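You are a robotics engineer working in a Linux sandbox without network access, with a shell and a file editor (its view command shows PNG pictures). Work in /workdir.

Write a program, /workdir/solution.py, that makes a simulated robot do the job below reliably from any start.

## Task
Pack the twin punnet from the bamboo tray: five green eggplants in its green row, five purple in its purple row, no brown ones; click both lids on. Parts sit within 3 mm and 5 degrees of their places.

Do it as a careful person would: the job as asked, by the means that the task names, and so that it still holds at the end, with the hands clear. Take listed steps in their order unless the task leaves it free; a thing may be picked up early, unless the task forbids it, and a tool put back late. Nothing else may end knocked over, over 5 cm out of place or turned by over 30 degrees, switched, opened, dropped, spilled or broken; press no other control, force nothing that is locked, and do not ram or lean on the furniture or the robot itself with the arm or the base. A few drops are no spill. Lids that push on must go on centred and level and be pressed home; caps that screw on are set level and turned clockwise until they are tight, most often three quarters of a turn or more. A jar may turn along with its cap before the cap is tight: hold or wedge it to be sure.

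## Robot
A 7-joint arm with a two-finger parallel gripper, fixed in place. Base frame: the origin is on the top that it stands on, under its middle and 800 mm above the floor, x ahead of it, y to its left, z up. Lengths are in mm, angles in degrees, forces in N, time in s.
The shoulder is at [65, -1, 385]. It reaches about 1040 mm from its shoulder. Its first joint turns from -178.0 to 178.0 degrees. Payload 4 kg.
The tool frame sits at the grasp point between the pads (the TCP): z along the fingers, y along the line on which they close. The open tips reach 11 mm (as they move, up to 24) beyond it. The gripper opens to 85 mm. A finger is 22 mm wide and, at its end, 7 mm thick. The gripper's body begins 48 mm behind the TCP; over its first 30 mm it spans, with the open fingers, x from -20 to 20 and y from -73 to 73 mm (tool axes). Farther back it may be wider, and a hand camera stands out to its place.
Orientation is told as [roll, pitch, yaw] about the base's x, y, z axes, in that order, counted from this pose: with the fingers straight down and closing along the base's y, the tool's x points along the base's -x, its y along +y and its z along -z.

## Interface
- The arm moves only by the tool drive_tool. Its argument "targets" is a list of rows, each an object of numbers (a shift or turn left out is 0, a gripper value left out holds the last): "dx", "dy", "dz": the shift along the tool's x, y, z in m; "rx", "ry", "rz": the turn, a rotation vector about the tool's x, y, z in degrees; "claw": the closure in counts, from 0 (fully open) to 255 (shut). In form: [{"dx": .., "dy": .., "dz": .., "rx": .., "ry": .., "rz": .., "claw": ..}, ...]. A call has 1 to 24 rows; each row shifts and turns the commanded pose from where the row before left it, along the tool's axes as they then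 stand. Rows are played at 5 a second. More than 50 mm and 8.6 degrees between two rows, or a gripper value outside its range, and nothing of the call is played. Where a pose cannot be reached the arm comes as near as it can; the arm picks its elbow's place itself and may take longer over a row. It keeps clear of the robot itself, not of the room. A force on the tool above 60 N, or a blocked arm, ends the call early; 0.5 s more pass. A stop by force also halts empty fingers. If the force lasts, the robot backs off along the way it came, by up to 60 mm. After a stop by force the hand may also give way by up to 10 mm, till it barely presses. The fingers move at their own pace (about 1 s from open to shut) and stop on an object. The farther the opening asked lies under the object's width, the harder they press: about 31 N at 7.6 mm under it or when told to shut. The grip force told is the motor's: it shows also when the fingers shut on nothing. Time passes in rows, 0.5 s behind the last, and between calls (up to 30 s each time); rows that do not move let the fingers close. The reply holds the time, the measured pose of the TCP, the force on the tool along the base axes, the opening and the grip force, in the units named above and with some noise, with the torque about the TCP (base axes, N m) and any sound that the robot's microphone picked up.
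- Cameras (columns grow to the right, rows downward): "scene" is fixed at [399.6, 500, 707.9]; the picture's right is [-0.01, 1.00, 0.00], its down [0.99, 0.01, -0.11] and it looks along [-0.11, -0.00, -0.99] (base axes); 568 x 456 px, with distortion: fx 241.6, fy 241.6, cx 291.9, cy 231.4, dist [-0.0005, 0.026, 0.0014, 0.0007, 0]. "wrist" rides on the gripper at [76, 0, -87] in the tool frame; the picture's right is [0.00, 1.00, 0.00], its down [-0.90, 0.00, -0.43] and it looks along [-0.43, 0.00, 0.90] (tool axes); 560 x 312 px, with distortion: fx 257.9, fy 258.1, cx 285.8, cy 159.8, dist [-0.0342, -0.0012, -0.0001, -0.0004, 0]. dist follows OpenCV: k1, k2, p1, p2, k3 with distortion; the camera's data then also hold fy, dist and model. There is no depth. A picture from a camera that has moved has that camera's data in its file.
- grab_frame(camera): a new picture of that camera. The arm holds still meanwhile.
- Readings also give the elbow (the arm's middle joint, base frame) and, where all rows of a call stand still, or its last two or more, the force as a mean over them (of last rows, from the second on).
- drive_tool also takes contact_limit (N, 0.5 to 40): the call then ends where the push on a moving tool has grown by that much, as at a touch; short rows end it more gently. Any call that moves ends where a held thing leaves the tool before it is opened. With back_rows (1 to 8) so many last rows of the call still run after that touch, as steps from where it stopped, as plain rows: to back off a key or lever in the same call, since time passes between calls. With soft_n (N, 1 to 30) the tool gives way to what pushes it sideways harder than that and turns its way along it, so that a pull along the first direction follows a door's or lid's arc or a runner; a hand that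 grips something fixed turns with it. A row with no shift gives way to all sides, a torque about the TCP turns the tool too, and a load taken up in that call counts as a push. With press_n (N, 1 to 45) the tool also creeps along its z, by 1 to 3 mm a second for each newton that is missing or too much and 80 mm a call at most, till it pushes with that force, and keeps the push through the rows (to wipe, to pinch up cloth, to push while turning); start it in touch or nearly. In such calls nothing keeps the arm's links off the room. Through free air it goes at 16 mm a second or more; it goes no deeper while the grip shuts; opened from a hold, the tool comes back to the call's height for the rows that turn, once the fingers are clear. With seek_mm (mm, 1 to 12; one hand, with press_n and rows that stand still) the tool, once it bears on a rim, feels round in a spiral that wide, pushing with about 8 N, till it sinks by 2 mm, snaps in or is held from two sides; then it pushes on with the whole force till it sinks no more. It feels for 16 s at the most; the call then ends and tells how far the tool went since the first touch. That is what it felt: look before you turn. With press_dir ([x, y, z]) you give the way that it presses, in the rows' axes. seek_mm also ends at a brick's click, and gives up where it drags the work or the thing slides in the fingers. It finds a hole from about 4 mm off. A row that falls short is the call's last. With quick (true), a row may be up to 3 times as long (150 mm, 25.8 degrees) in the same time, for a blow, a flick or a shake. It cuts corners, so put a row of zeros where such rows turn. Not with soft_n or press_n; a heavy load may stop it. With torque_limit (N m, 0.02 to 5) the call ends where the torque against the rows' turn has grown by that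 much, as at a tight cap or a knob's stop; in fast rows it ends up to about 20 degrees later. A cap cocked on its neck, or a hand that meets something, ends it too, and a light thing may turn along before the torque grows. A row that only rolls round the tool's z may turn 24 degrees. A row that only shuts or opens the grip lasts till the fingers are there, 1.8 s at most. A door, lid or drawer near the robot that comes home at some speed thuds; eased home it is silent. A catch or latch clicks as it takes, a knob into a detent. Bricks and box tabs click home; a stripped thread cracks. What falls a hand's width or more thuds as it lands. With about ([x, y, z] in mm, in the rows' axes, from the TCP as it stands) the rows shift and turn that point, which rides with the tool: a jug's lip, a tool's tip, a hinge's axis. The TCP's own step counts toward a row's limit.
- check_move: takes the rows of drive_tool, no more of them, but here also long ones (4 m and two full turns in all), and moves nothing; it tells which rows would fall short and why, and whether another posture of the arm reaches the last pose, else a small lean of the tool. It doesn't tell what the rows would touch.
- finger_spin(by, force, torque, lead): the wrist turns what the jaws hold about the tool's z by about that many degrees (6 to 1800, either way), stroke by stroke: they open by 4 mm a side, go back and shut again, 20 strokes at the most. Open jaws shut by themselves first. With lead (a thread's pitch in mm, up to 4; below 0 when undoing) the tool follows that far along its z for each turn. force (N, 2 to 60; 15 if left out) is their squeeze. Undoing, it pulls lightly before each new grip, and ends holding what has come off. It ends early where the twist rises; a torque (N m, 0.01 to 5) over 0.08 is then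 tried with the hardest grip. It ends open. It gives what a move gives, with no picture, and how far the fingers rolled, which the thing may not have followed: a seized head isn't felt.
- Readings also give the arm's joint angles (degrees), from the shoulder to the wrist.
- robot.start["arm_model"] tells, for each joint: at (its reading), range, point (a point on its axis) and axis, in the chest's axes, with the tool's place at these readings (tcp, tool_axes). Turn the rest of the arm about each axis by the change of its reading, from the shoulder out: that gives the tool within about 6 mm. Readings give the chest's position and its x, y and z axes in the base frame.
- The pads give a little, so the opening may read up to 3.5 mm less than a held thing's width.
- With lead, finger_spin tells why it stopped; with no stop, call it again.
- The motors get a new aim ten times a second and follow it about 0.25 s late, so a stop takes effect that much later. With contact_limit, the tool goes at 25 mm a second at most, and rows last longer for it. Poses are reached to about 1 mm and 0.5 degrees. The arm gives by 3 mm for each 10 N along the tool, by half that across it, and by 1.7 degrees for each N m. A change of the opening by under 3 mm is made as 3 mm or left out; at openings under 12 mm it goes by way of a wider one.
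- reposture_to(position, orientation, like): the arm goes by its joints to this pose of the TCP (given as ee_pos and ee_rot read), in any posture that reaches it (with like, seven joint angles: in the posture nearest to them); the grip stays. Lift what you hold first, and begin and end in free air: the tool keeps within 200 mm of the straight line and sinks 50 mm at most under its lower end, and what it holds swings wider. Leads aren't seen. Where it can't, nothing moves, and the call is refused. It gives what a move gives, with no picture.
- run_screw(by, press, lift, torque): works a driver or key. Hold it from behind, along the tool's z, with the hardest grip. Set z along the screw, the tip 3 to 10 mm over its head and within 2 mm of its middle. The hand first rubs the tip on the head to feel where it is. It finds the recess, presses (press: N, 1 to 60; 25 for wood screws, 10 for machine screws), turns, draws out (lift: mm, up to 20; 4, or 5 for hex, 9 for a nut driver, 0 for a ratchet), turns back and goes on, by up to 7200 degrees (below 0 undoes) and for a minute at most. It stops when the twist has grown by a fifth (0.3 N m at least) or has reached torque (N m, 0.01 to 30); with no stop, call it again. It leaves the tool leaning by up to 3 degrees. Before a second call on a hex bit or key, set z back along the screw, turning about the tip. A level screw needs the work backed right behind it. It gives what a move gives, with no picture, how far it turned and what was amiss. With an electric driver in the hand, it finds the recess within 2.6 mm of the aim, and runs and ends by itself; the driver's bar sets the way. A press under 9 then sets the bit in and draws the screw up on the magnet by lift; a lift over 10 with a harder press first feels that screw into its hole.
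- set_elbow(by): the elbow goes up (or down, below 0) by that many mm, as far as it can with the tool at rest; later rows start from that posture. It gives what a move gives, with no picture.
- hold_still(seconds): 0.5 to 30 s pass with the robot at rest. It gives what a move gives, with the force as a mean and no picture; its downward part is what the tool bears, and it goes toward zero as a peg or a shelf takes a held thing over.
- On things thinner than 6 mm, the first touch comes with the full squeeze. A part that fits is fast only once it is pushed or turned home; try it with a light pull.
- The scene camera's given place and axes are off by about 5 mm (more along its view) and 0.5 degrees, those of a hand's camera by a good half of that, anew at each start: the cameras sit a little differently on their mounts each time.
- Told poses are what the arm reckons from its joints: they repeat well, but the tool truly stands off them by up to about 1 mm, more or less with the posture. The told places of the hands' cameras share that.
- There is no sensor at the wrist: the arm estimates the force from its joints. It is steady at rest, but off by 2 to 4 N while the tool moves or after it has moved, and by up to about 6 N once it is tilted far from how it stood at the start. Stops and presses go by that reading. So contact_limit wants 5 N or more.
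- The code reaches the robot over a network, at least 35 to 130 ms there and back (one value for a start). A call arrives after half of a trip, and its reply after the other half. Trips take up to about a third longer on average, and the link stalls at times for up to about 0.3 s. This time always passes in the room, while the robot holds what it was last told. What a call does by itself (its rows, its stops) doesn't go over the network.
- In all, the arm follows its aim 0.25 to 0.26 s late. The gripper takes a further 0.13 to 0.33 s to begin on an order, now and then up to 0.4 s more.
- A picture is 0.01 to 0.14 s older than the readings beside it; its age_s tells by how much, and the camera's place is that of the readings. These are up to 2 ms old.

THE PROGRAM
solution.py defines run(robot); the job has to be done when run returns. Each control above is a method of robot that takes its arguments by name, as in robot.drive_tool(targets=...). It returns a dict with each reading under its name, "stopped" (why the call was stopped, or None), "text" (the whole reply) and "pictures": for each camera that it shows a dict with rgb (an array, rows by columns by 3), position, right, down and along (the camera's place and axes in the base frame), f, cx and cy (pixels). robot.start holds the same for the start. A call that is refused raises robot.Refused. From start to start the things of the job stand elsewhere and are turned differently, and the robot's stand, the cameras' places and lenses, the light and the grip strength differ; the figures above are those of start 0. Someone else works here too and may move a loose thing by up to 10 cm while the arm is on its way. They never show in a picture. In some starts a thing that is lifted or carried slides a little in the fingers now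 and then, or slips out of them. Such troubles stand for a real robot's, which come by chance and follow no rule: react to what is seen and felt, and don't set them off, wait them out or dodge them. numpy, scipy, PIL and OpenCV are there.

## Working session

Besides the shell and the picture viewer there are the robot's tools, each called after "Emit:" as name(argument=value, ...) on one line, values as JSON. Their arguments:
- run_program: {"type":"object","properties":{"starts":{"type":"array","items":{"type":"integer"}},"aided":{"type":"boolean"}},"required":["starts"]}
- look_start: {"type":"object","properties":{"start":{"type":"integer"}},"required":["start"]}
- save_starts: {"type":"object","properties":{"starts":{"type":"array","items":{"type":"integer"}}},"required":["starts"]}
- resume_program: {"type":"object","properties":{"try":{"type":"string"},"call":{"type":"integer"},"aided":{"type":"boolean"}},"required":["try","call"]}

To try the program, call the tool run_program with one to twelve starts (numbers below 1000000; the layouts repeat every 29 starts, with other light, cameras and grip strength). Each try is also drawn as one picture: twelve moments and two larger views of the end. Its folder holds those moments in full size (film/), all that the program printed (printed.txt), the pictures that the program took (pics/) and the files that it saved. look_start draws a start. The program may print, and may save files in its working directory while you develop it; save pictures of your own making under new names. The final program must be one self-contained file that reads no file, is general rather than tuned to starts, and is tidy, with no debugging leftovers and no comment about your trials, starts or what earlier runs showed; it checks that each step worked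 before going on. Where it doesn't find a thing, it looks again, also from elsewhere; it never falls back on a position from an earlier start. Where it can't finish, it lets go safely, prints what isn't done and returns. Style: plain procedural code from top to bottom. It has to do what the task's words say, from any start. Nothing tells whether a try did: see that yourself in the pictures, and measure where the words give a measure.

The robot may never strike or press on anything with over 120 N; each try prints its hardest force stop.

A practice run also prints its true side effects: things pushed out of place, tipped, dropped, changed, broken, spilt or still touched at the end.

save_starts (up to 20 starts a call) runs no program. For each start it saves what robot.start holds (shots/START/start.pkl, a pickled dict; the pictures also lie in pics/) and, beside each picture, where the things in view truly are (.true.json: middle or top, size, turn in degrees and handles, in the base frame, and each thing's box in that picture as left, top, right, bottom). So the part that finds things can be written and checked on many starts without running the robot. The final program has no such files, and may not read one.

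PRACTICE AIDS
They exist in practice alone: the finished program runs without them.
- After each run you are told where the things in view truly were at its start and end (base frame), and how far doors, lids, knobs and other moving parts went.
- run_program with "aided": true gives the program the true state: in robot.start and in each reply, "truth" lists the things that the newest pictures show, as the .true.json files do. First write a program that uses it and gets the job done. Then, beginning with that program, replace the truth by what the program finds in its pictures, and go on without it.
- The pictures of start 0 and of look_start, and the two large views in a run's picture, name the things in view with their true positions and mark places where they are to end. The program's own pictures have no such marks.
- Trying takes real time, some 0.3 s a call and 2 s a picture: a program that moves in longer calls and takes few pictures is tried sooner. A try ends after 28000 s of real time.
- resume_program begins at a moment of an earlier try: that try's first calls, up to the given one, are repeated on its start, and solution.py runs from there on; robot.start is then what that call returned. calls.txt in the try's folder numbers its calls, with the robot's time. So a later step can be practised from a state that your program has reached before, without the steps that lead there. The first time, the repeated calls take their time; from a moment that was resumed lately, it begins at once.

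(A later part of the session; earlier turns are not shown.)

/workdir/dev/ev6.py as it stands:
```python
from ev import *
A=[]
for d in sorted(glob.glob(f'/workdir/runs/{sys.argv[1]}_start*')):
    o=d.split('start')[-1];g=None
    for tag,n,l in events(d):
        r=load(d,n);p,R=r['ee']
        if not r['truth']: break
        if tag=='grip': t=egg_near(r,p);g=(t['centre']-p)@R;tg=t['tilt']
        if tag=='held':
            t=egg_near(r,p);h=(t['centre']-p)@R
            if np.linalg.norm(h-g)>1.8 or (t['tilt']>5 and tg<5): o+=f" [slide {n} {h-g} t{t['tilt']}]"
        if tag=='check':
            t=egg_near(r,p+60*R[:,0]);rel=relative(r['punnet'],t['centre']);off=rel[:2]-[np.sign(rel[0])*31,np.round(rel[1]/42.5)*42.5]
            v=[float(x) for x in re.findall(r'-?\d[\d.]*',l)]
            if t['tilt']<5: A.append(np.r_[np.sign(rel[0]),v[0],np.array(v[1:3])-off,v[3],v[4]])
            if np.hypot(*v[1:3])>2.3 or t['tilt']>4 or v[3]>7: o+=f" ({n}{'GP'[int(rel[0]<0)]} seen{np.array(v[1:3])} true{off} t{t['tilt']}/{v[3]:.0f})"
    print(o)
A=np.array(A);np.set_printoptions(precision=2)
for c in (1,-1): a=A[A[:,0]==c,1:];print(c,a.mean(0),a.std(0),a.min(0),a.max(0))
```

```bash
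cd /workdir; python3 dev/sum.py 014; python3 dev/ev6.py 014
```

```text
101 eggs 10 grips 10 !! 0 lids U (-270,25,0) U held 4 ['snap', 'snap'] left 0  L0/39/0 L0/39/0 E10 1.5 t3 
108 eggs 10 grips 11 !! 0 lids U (-270,15,0) U held 4 ['snap', 'snap'] left 0  L0/39/0 L0/39/0 E10 2.2 t3 
109 eggs 10 grips 10 !! 1 lids U U U held 4 ['snap', 'snap'] left 1  L1/39/0 L0/39/0 E10 1.6 t3 
110 eggs 10 grips 11 !! 0 lids U (-270,20,0) U held 4 ['snap', 'snap'] left 0  L0/39/0 L0/39/0 E10 2.1 t12 
111 eggs 10 grips 10 !! 1 lids U (-90,20,0) U held 2 ['snap'] left 1  L6/42/2 L0/39/0 E10 2.2 t3 Stopped: no lid was found|Not done: the purple row's lid is not clicked on.
112 eggs 10 grips 10 !! 0 lids U (-90,15,0) U held 5 ['snap'] left 0  L0/39/0 L2/43/2 E10 1.3 t3 
113 eggs 10 grips 10 !! 0 lids U (-90,0,75) U held 4 ['snap', 'snap'] left 0  L0/39/0 L0/39/0 E10 2.3 t3 
114 eggs 10 grips 10 !! 0 lids U (-270,15,0) U held 4 ['snap', 'snap'] left 0  L0/39/0 L0/39/0 E10 2.2 t3 
115 eggs 10 grips 10 !! 0 lids U (-270,10,0) U held 4 ['snap', 'snap'] left 0  L0/39/0 L1/39/0 E10 2.4 t3 
116 eggs 8 grips 0 !! 8 lids  held 0 [] left 0  L91/21/0 L181/21/0 E0 0.0 t0 Stopped: an eggplant could not be brought to its cell|Not done: the green row lacks 5 eggplants.|Not
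117 eggs 10 grips 11 !! 0 lids U (-90,15,0) U (-90,5,0) (-90,5,0) (-90,5,0) (-90,5,0) (-90,5,0) (-90,5,0) (-90,5,0) (-90,5,0) held 2 ['snap'] left 0  L0/39/0 L81/21/0 E10 2.4 t3 Stopped: a lid could not be put on|Not done: the purple row's lid is not clicked on.
118 eggs 10 grips 10 !! 0 lids U (-90,20,0) U held 4 ['snap', 'snap'] left 0  L0/39/0 L0/39/0 E10 2.2 t3 
101
108 [slide 27 [-0.1 -0.4  0.1] t8] (28P seen[-1.  -2.9] true[-1.3 -2.5] t12/10) (41P seen[ 0.4 -2. ] true[ 0.6 -1.5] t3/8)
109
110 [slide 22 [-0.6  0.7  0.4] t6] (23G seen[2.4 1.5] true[1.9 0.9] t12/13)
111 [slide 52 [0.1 0.6 2.8] t1]
112
113 [slide 12 [ 0.3 -0.5  0.6] t6]
114 [slide 52 [-0.2  0.1  0.8] t6] [slide 57 [-0.3 -0.1  2.3] t2]
115
116
117 (43P seen[2.6 1.7] true[0.7 1.4] t3/2) (46P seen[ 0.5 -1.7] true[ 0.  -0.7] t3/7)
118
1 [0.91 0.43 0.14 3.44 0.86] [0.06 0.37 0.41 0.83 0.06] [ 0.78 -0.56 -0.75  2.15  0.72] [1.   1.32 1.42 6.18 0.95]
-1 [ 0.69  0.12 -0.19  3.92  0.93] [0.09 0.48 0.48 1.2  0.02] [ 0.5  -0.77 -1.45  1.98  0.89] [0.89 1.89 0.77 7.57 0.96]
```

```bash
cd /workdir && cat dev/p1.py
```

```text
"""Pack the twin punnet with five green and five purple eggplants and click both lids on.

Lengths are in mm, angles in degrees, forces in N. The table top is z = 0. In the punnet's
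own frame x points across the rows, toward the green one, and y runs along them.
"""
from types import SimpleNamespace

import cv2
import numpy as np
from scipy.ndimage import gaussian_filter1d, map_coordinates
from scipy.optimize import least_squares, minimize
from scipy.spatial.transform import Rotation

UP = np.array([0.0, 0.0, 1.0])
GREEN, PURPLE = 1, -1
COLOUR_NAME = {GREEN: "green", PURPLE: "purple"}

# The hand.
FINGERS_DOWN = np.diag([-1.0, 1.0, -1.0])
CAMERA_PLACE = np.array([76.2, 0.0, -86.2])
CAMERA_SLANT = 25.5
TIP_REACH = 22.7
FINGERTIPS = np.array([(x, y, TIP_REACH) for x in (-11, 11) for y in (-23.5, 23.5)])
WRIST_LENGTH = 309.5
SHOULDER = np.array([60.0, 0.0, 385.0])
WRIST_NEAREST, WRIST_FARTHEST = 250.0, 718.0
OPEN = 85.0
STAND_PLATE = np.array([(-95.0, -145.0, 55.0), (115.0, 205.0, 92.0)])
HAND_HULL = np.array([(x * half_x, y * half_y, z) for x in (-1, 1) for y in (-1, 0, 1) for half_x, half_y, z in
                      ((11, 42, 20), (11, 44, 0), (14, 56, -15), (20, 66, -32), (20, 73, -48), (45, 73, -78))]
                     + [(100, y, -80) for y in (-45, 0, 45)], float)
OPEN_FINGERS_IN_PICTURE = (
    [(163, 192), (196, 192), (198, 240), (165, 312), (0, 312), (0, 285), (105, 258)],
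    [(375, 192), (408, 192), (465, 258), (560, 285), (560, 312), (405, 312), (372, 240)])

# The punnet and the wooden frame that holds it.
FRAME_OUTER, FRAME_INNER, FRAME_TOP = (70.2, 123.8), (60.6, 114.8), 15.2
ROW_OFFSET, CELL_PITCH, COLLAR_TOP = 31.0, 42.5, 26.0

# An eggplant: its radius and the height of its body's middle where it can stand.
EGG_RADIUS = 16.4
EGG_IN_HAND = 21.0
EGG_ON_TABLE, EGG_ON_TRAY, EGG_IN_CELL = 18.5, 23.0, 30.0

# A lid, with the sticker in the middle of its top.
LID_WIDTH, LID_HEIGHT, LID_SEATED_TOP = 52.8, 41.0, 59.0
STICKER_RADIUS = 18.2
LID_GRIP, LID_GRIP_DEPTH = 48.0, 10.0


# ---------------------------------------------------------------- geometry

def turn(axis, degrees):
    return Rotation.from_euler(axis, degrees, degrees=True).as_matrix()


def spin(vector):
    return Rotation.from_rotvec(vector, degrees=True).as_matrix()


def wrap(angle, period=360.0):
    return (angle + period / 2) % period - period / 2


def unit(vector):
    return vector / np.linalg.norm(vector, axis=-1, keepdims=True)


def at_height(point, z):
    return np.array([point[0], point[1], z], float)


def apart(a, b):
    return float(np.hypot(a[0] - b[0], a[1] - b[1]))


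def bearing(point):
    """The direction of a point as seen from the shoulder."""
    return np.degrees(np.arctan2(point[1] - SHOULDER[1], point[0] - SHOULDER[0]))


def placed(pose, points):
    """Points of a thing that stands at pose = (x, y, yaw), in the base frame."""
    return np.asarray(points, float) @ turn("z", pose[2]).T + at_height(pose, 0.0)


def relative(pose, points):
    """Points of the base frame, in the frame of a thing at pose = (x, y, yaw)."""
    return (np.asarray(points, float) - at_height(pose, 0.0)) @ turn("z", pose[2])


def grid(xs, ys, z=0.0):
    x, y = np.meshgrid(xs, ys)
    return np.stack([x, y, np.full(x.shape, float(z))], -1)


# ---------------------------------------------------------------- cameras

def make_view(picture, mount=np.zeros(6), fingers_open=False):
    """A picture with its camera, corrected by the mount's shift and turn."""
    u, _, v = np.linalg.svd(np.array([picture["right"], picture["down"], picture["along"]]).T)
    rgb = np.asarray(picture["rgb"], np.float32)
    free = np.ones(rgb.shape[:2], np.uint8)
    if fingers_open:
        cv2.fillPoly(free, [np.array(outline) for outline in OPEN_FINGERS_IN_PICTURE], 0)
        free = cv2.erode(free, np.ones((21, 21), np.uint8))
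    lens = np.array([[picture["f"], 0, picture["cx"]],
                     [0, picture.get("fy", picture["f"]), picture["cy"]], [0, 0, 1.0]])
    r, g, b = shades = np.log(cv2.GaussianBlur(rgb, (0, 0), 0.8) + 14.0).transpose(2, 0, 1)
    tints = {GREEN: np.minimum(g - r, g - b), PURPLE: np.minimum(b - g, r - g + 0.15),
             "yellow": np.minimum(r, g) - b - 2 * np.abs(r - g - 0.08)}
    view = SimpleNamespace(rgb=rgb, shades=shades, tints=tints, free=free.astype(np.float32), lens=lens,
                           dist=np.array(picture.get("dist", np.zeros(5)), float),
                           told_axes=u @ v, told_place=np.array(picture["position"], float))
    return remount(view, mount)


def remount(view, mount):
    view.axes = view.told_axes @ spin(mount[3:])
    view.place = view.told_place + view.told_axes @ mount[:3]
    return view


def project(view, points):
    """Pixels of points; what lies behind or far beside the camera comes out off the picture."""
    q = (points - view.place) @ view.axes
    depth = np.maximum(q[..., 2], 1e-3)
    x, y = np.clip(q[..., 0] / depth, -2, 2), np.clip(q[..., 1] / depth, -2, 2)
    k1, k2, p1, p2, k3 = view.dist
    r2 = x * x + y * y
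    gain = np.maximum(1 + r2 * (k1 + r2 * (k2 + r2 * k3)), 0.7)
    bent = np.stack([x * gain + 2 * p1 * x * y + p2 * (r2 + 2 * x * x),
                     y * gain + p1 * (r2 + 2 * y * y) + 2 * p2 * x * y], -1)
    return bent * view.lens.diagonal()[:2] + view.lens[:2, 2]


def ray_of(view, pixel):
    flat = cv2.undistortPoints(np.array([[pixel]], float), view.lens, view.dist).ravel()
    return unit(view.axes @ [flat[0], flat[1], 1.0])


def on_level(origin, ray, z):
    return origin + ray * (z - origin[2]) / min(ray[2], -1e-3)


def sample(image, pixels, outside=0.0):
    return map_coordinates(image, [pixels[..., 1], pixels[..., 0]], order=1, cval=outside)


def peak_offset(values, index):
    """Where between the samples the peak at index lies, row by row."""
    rows = np.arange(len(values))
    a, b, c = values[rows, index - 1], values[rows, index], values[rows, index + 1]
    return np.clip(0.5 * (a - c) / np.minimum(a - 2 * b + c, -1e-9), -1, 1)


# ---------------------------------------------------------------- seeing the punnet

def spot_punnet(view, centre, radius, cell=5.0):
    """The punnet's rough pose from its green and purple floors, and how well they match."""
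    green, purple = (np.clip((view.tints[c] - 0.08) / 0.2, 0, 1) for c in (GREEN, PURPLE))
    span = np.arange(-radius, radius + 1, cell)
    ground = grid(centre[0] + span, centre[1] + span, 19.0)
    pixels = project(view, ground)
    maps = [sample(image, pixels) for image in (green, purple)]
    patch = grid(*[np.arange(-140, 141, cell)] * 2)
    best_score, best = -1.0, None
    for yaw in range(0, 360, 6):
        local = relative((0, 0, yaw), patch)
        scores = []
        for colour, image in zip((GREEN, PURPLE), maps):
            across, along = np.abs(local[..., 0] - colour * ROW_OFFSET), np.abs(local[..., 1])
            bar = (across < 17) & (along < 102)
            rim = (across < 45) & (along < 130) & ~((across < 26) & (along < 110))
            scores.append(cv2.filter2D(image, -1, bar / bar.sum() - rim / rim.sum()))
        score = np.minimum(*scores)
        if score.max() > best_score:
            best_score = float(score.max())
            best = np.r_[ground.reshape(-1, 3)[score.argmax(), :2], yaw]

    floor = grid(np.linspace(-21, 21, 15), np.linspace(-106, 106, 40), 19.0)

    def mismatch(pose):
        return -sum(sample(image, project(view, placed(pose, floor + [c * ROW_OFFSET, 0, 0]))).mean()
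                    for c, image in ((GREEN, green), (PURPLE, purple)))

    simplex = np.vstack([best, best + 3 * np.eye(3)])
    pose = minimize(mismatch, best, method="Nelder-Mead",
                    options=dict(initial_simplex=simplex, xatol=0.1, fatol=1e-4)).x
    return pose, best_score


def frame_outline():
    """Points on the edges of the frame's top, their outward normals, and which are inner."""
    points, normals, inner = [], [], []
    for is_inner, (half_x, half_y) in enumerate((FRAME_OUTER, FRAME_INNER)):
        for side in (-1, 1):
            for y in np.linspace(6 - half_y, half_y - 6, 40):
                points.append((side * half_x, y, FRAME_TOP))
                normals.append((side, 0, 0))
            for x in np.linspace(6 - half_x, half_x - 6, 22):
                points.append((x, side * half_y, FRAME_TOP))
                normals.append((0, side, 0))
        inner += [bool(is_inner)] * (len(points) - len(inner))
    return np.array(points), np.array(normals, float), np.array(inner)


def frame_edges(view, pose, reach):
    """The frame's edges within reach pixels of where pose puts them."""
    points, normals, inner = frame_outline()
    world = placed(pose, points)
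    outward = normals @ turn("z", pose[2]).T
    pixels = project(view, world)
    along = unit(project(view, world + np.cross(outward, UP)) - pixels + 1e-9)
    across = np.stack([along[:, 1], -along[:, 0]], 1)
    across *= np.sign(((project(view, world + outward) - pixels) * across).sum(1))[:, None]
    steps = np.arange(-reach - 3, reach + 3.01, 0.25)
    lines = pixels[:, None] + steps[None, :, None] * across[:, None]

    def rise(channel):
        profile = sum(sample(view.rgb[..., channel], lines + side * along[:, None])
                      for side in (-1.5, 0, 1.5)) / 3
        return 4 * gaussian_filter1d(profile, 3, axis=1, order=1)[:, 12:-12]

    slope = np.where(inner[:, None], rise(0), rise(2))
    index = slope.argmax(1)
    inside = np.clip(index, 1, slope.shape[1] - 2)
    shift = steps[12:-12][inside] + 0.25 * peak_offset(slope, inside)
    sight = view.place - world
    facing = (sight * outward).sum(1) / sight[:, 2]
    good = (index == inside) & (slope.max(1) > 6) & (sample(view.free, lines).min(1) > 0.99)
    good &= np.where(inner, facing > -0.25, facing < -0.03)
    return points[good], (pixels + shift[:, None] * across)[good], across[good]


def fit_frame(views, pose):
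    """The frame's pose and the hand camera's mount error, from views of several sides."""
    guess = np.r_[np.zeros(6), pose]
    for reach in (8, 8, 5, 3, 2, 2):
        edges = [frame_edges(remount(view, guess[:6]), guess[6:], reach) for view in views]

        def misses(x):
            out = [((project(remount(view, x[:6]), placed(x[6:], points)) - pixels) * across).sum(1)
                   for view, (points, pixels, across) in zip(views, edges)]
            return np.concatenate(out)

        def costs(x):
            scaled = misses(x) / max(0.4, reach / 6)
            return np.r_[np.sign(scaled) * np.sqrt(np.log1p(scaled ** 2)), x[:3] / 3, x[3:6] / 0.25]

        guess = least_squares(costs, guess).x
    support = np.mean([np.mean(np.abs(misses(guess)) < 0.7) * len(e[0]) for e in edges])
    return guess[6:], guess[:6], support


# ---------------------------------------------------------------- seeing eggplants

def outline_egg(view, middle, slack, colour=None):
    """Fit a ball's outline within slack mm of middle.

    With a colour, the outline is where that tint ends; without, it is any change of shade,
    as against a cell's floor. The calyx hides parts of it, so the fit is by vote.
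    Returns the ray through the ball's middle and the share of the outline that shows.
    """
    if colour is None:
        images = view.shades
    else:
        images = [np.clip(view.tints[colour], -0.1 if colour == GREEN else -0.3, 0.35)]
    distance = np.linalg.norm(middle - view.place)
    ahead = (middle - view.place) / distance
    right = unit(np.cross(view.axes[:, 1], ahead))
    plane = np.array([right, np.cross(ahead, right)])
    angles = np.radians(np.arange(0, 360, 5))
    spokes = np.stack([np.cos(angles), np.sin(angles)], 1)
    edge = max(0.8, 1.2 * distance / view.lens[0, 0])

    def step(flat, way):
        inner, outer = (project(view, middle + (flat + side * edge * way) @ plane) for side in (-1, 1))
        return np.nan_to_num([sample(image, inner, np.nan) - sample(image, outer, np.nan)
                              for image in images])

    def fall(flat):
        if colour is not None:
            return step(flat, spokes)[0]
        return (np.linalg.norm(step(flat, spokes), axis=0)
                - np.linalg.norm(step(flat, spokes[:, ::-1] * [1, -1]), axis=0))

    shifts = grid(*[np.arange(-slack, slack + 0.1, 0.75)] * 2)[..., :2].reshape(-1, 2)
    radii = EGG_RADIUS + np.array([-0.7, 0.0, 0.7])
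    votes = [np.clip(fall(shifts[:, None] + radius * spokes), -0.05, 0.2).mean(1) for radius in radii]
    size, index = np.unravel_index(np.argmax(votes), (len(radii), len(shifts)))
    circle = np.r_[shifts[index], radii[size]]
    steps = np.arange(-2.5, 2.51, 0.25)
    for _ in range(2):
        falls = fall(circle[:2] + (circle[2] + steps)[:, None, None] * spokes).T
        falls = gaussian_filter1d(falls, 1.5, axis=1, mode="nearest")
        index = falls.argmax(1)
        inside = np.clip(index, 1, len(steps) - 2)
        good = (index == inside) & (falls.max(1) > 0.08)
        if good.sum() < 8:
            return ahead, 0.0
        lengths = circle[2] + steps[inside] + 0.25 * peak_offset(falls, inside)
        rim = (circle[:2] + lengths[:, None] * spokes)[good]

        def misses(c):
            return np.r_[np.linalg.norm(rim - c[:2], axis=1) - c[2], 0.7 * (c[2] - EGG_RADIUS)]

        circle = least_squares(misses, circle, loss="cauchy", f_scale=0.6).x
    share = np.sum(np.abs(misses(circle)[:-1]) < 1.0) / len(spokes)
    return unit(middle + circle[:2] @ plane - view.place), share


def egg_axis(view, middle, colour):
    """The way an eggplant's stalk points, from the five-pointed calyx; and how well that matches."""
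    sight = unit(view.place - middle)
    flat = grid(*[np.arange(-70, 71, 3.0)] * 2).reshape(-1, 3)
    facing = Rotation.align_vectors([sight], [UP])[0].as_matrix()
    skin = (spin(flat[np.linalg.norm(flat, axis=1) < 68]) @ UP) @ facing.T
    seen = sample(view.tints[colour], project(view, middle + EGG_RADIUS * skin))
    seen = np.clip(seen, *np.percentile(seen, (20, 65)))
    seen = unit(seen.mean() - seen)

    def misses(x):
        local = skin @ facing @ spin([x[0], x[1], 0])
        round_about = np.abs(wrap(np.degrees(np.arctan2(local[:, 1], local[:, 0])) - x[2], 72)) / 36
        edge = x[3] / (0.5 + 0.5 * round_about)
        star = np.tanh((edge - np.degrees(np.arccos(np.clip(local[:, 2], -1, 1)))) / 5)
        return np.r_[unit(star - star.mean() + 1e-9) - seen, (x[3] - 31) / 100]

    x, y, z = unit(np.maximum(seen, 0) @ skin) @ facing
    starts = [np.r_[np.degrees(np.arctan2([-y, x], z)), twist, 31] for twist in (0, 18, 36, 54)]
    fit = min((least_squares(misses, start, max_nfev=25) for start in starts), key=lambda fit: fit.cost)
    return facing @ spin([*fit.x[:2], 0]) @ UP, 1 - fit.cost


def lies_on_bamboo(view, middle):
    angles = np.radians(np.arange(0, 360, 10))
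    ring = at_height(middle, 5) + 24 * np.stack([np.cos(angles), np.sin(angles), 0 * angles], 1)
    return np.median(sample(view.shades[0] - view.shades[2], project(view, ring))) > 0.3


def spot_eggs(view, centre, radius):
    """The green and purple eggplants in view within radius of centre."""
    span = np.arange(-radius, radius + 1, 2.0)
    ground = grid(centre[0] + span, centre[1] + span, EGG_ON_TRAY)
    pixels = project(view, ground)
    reach = np.linalg.norm(grid(*[np.arange(-28, 29, 2.0)] * 2), axis=-1)
    body, rim = reach < EGG_RADIUS + 1, (reach > EGG_RADIUS + 4) & (reach < 28)
    eggs = []
    for colour in (GREEN, PURPLE):
        image = sample(np.clip((view.tints[colour] - 0.04) / 0.15, 0, 1), pixels)
        score = cv2.filter2D(image, -1, body / body.sum() - rim / rim.sum(),
                             borderType=cv2.BORDER_CONSTANT)
        for _ in range(25):
            row, column = np.unravel_index(score.argmax(), score.shape)
            if score[row, column] < 0.1:
                break
            cv2.circle(score, (int(column), int(row)), 13, 0.0, -1)
            ray, share = outline_egg(view, ground[row, column], 6, colour)
            if share > 0.62:
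                eggs.append(SimpleNamespace(colour=colour, ray=ray, seen_from=view.place, share=share,
                                            place=on_level(view.place, ray, EGG_ON_TRAY)))
    return eggs


# ---------------------------------------------------------------- seeing lids

def sticker_ink(points, blur):
    """How dark the sticker's print is at these points of it: a ring and five dots."""
    def within(distance, radius):
        return 0.5 + 0.5 * np.tanh((radius - distance) / blur)

    x, y = np.abs(points[:, 0]), np.abs(points[:, 1])
    radius = np.hypot(x, y)
    dot = np.hypot(np.maximum(x, y) - 6.9, np.minimum(x, y))
    return within(dot, 3.0) + within(radius, 1.9) + within(radius, 13.95) - within(radius, 12.65)


def fit_sticker(view, middle, axes, moves, squash=1.0):
    """Fit the sticker's print, starting from its middle and its lid's axes.

    moves lists what may change, in the lid's axes: 0 to 2 shifts, 3 to 5 turns.
    Returns the middle, the axes and how well the print matches, up to 1.
    """
    points = grid(*[np.arange(-16, 16.1, 0.5)] * 2).reshape(-1, 3)
    points = points[np.linalg.norm(points, axis=1) < 16]
    pixel = np.linalg.norm(middle - view.place) / view.lens[0, 0]

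    def moved(x):
        change = np.zeros(6)
        change[moves] = x
        return middle + axes @ change[:3], axes @ spin(change[3:])

    def misses(x, image, ink):
        centre, turned = moved(x)
        seen = sample(image, project(view, centre + points * [squash, 1, 1] @ turned.T))
        seen = seen.mean() - seen
        return seen / (np.linalg.norm(seen) + 1e-6) - ink

    x = np.zeros(len(moves))
    for extra in (1.6, 0.7, 0.25):
        image = cv2.GaussianBlur(view.rgb[..., 0], (0, 0), max(extra / pixel, 0.4))
        ink = sticker_ink(points, 1.15 * np.hypot(extra, pixel))
        ink = unit(ink - ink.mean())
        fit = least_squares(lambda x: misses(x - 100, image, ink), x + 100, diff_step=5e-4)
        x = fit.x - 100
    return *moved(x), 1 - fit.cost


def sticker_near(view, middle, axes, moves, squash=1.0):
    """Find a sticker within some cm of middle; gives its middle and its lid's axes, or None."""
    around = middle + grid(np.arange(-30, 31.0), np.arange(-45, 46.0)).reshape(-1, 3) @ axes.T
    yellow = sample(view.tints["yellow"], project(view, around)) > 0.55
    if yellow.sum() < 150:
        return None
    fits = [fit_sticker(view, start, axes, moves, squash) for start in (middle, around[yellow].mean(0))]
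    middle, axes, match = max(fits, key=lambda fit: fit[2])
    return (middle, axes) if match > 0.7 else None


def wall_evidence(view, middle, yaw):
    """How clearly the long edges of a lid show if it lies across yaw."""
    grey = np.log(view.rgb.sum(2) + 30)
    total = 0.0
    for side in (-1, 1):
        for z in (middle[2], middle[2] - LID_HEIGHT):
            strip = grid(side * LID_WIDTH / 2 + np.arange(-4, 4.1, 0.5), np.arange(-104, 105, 4.0), z)
            pixels = project(view, placed((middle[0], middle[1], yaw), strip))
            seen = sample(view.free, pixels).min(1) > 0.99
            if seen.sum() > 12:
                profile = sample(grey, pixels[seen])
                total += np.abs(np.median(profile[:, 4:] - profile[:, :-4], axis=0)).max()
    return total


def spot_stickers(view, z):
    """Level stickers in view, taken to lie at height z, as (middle, yaw up to quarter turns)."""
    count, _, stats, centres = cv2.connectedComponentsWithStats(
        cv2.morphologyEx((view.tints["yellow"] > 0.55).astype(np.uint8), cv2.MORPH_CLOSE,
                         np.ones((7, 7), np.uint8)))
    found = []
    for (left, top, width, height, _), centre in zip(stats[1:count], centres[1:count]):
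        middle = on_level(view.place, ray_of(view, (left + (width - 1) / 2, top + (height - 1) / 2)), z)
        size = max(width, height) * ((middle - view.place) @ view.axes[:, 2]) / view.lens[0, 0]
        if not 0.6 < size / (2 * STICKER_RADIUS) < 1.7:
            continue
        fits = [fit_sticker(view, middle, turn("z", yaw), [0, 1, 5]) for yaw in (0, 30, 60)]
        middle, axes, match = max(fits, key=lambda fit: fit[2])
        if match > 0.55:
            found.append((middle, np.degrees(np.arctan2(axes[1, 0], axes[0, 0])), match))
    return found
```

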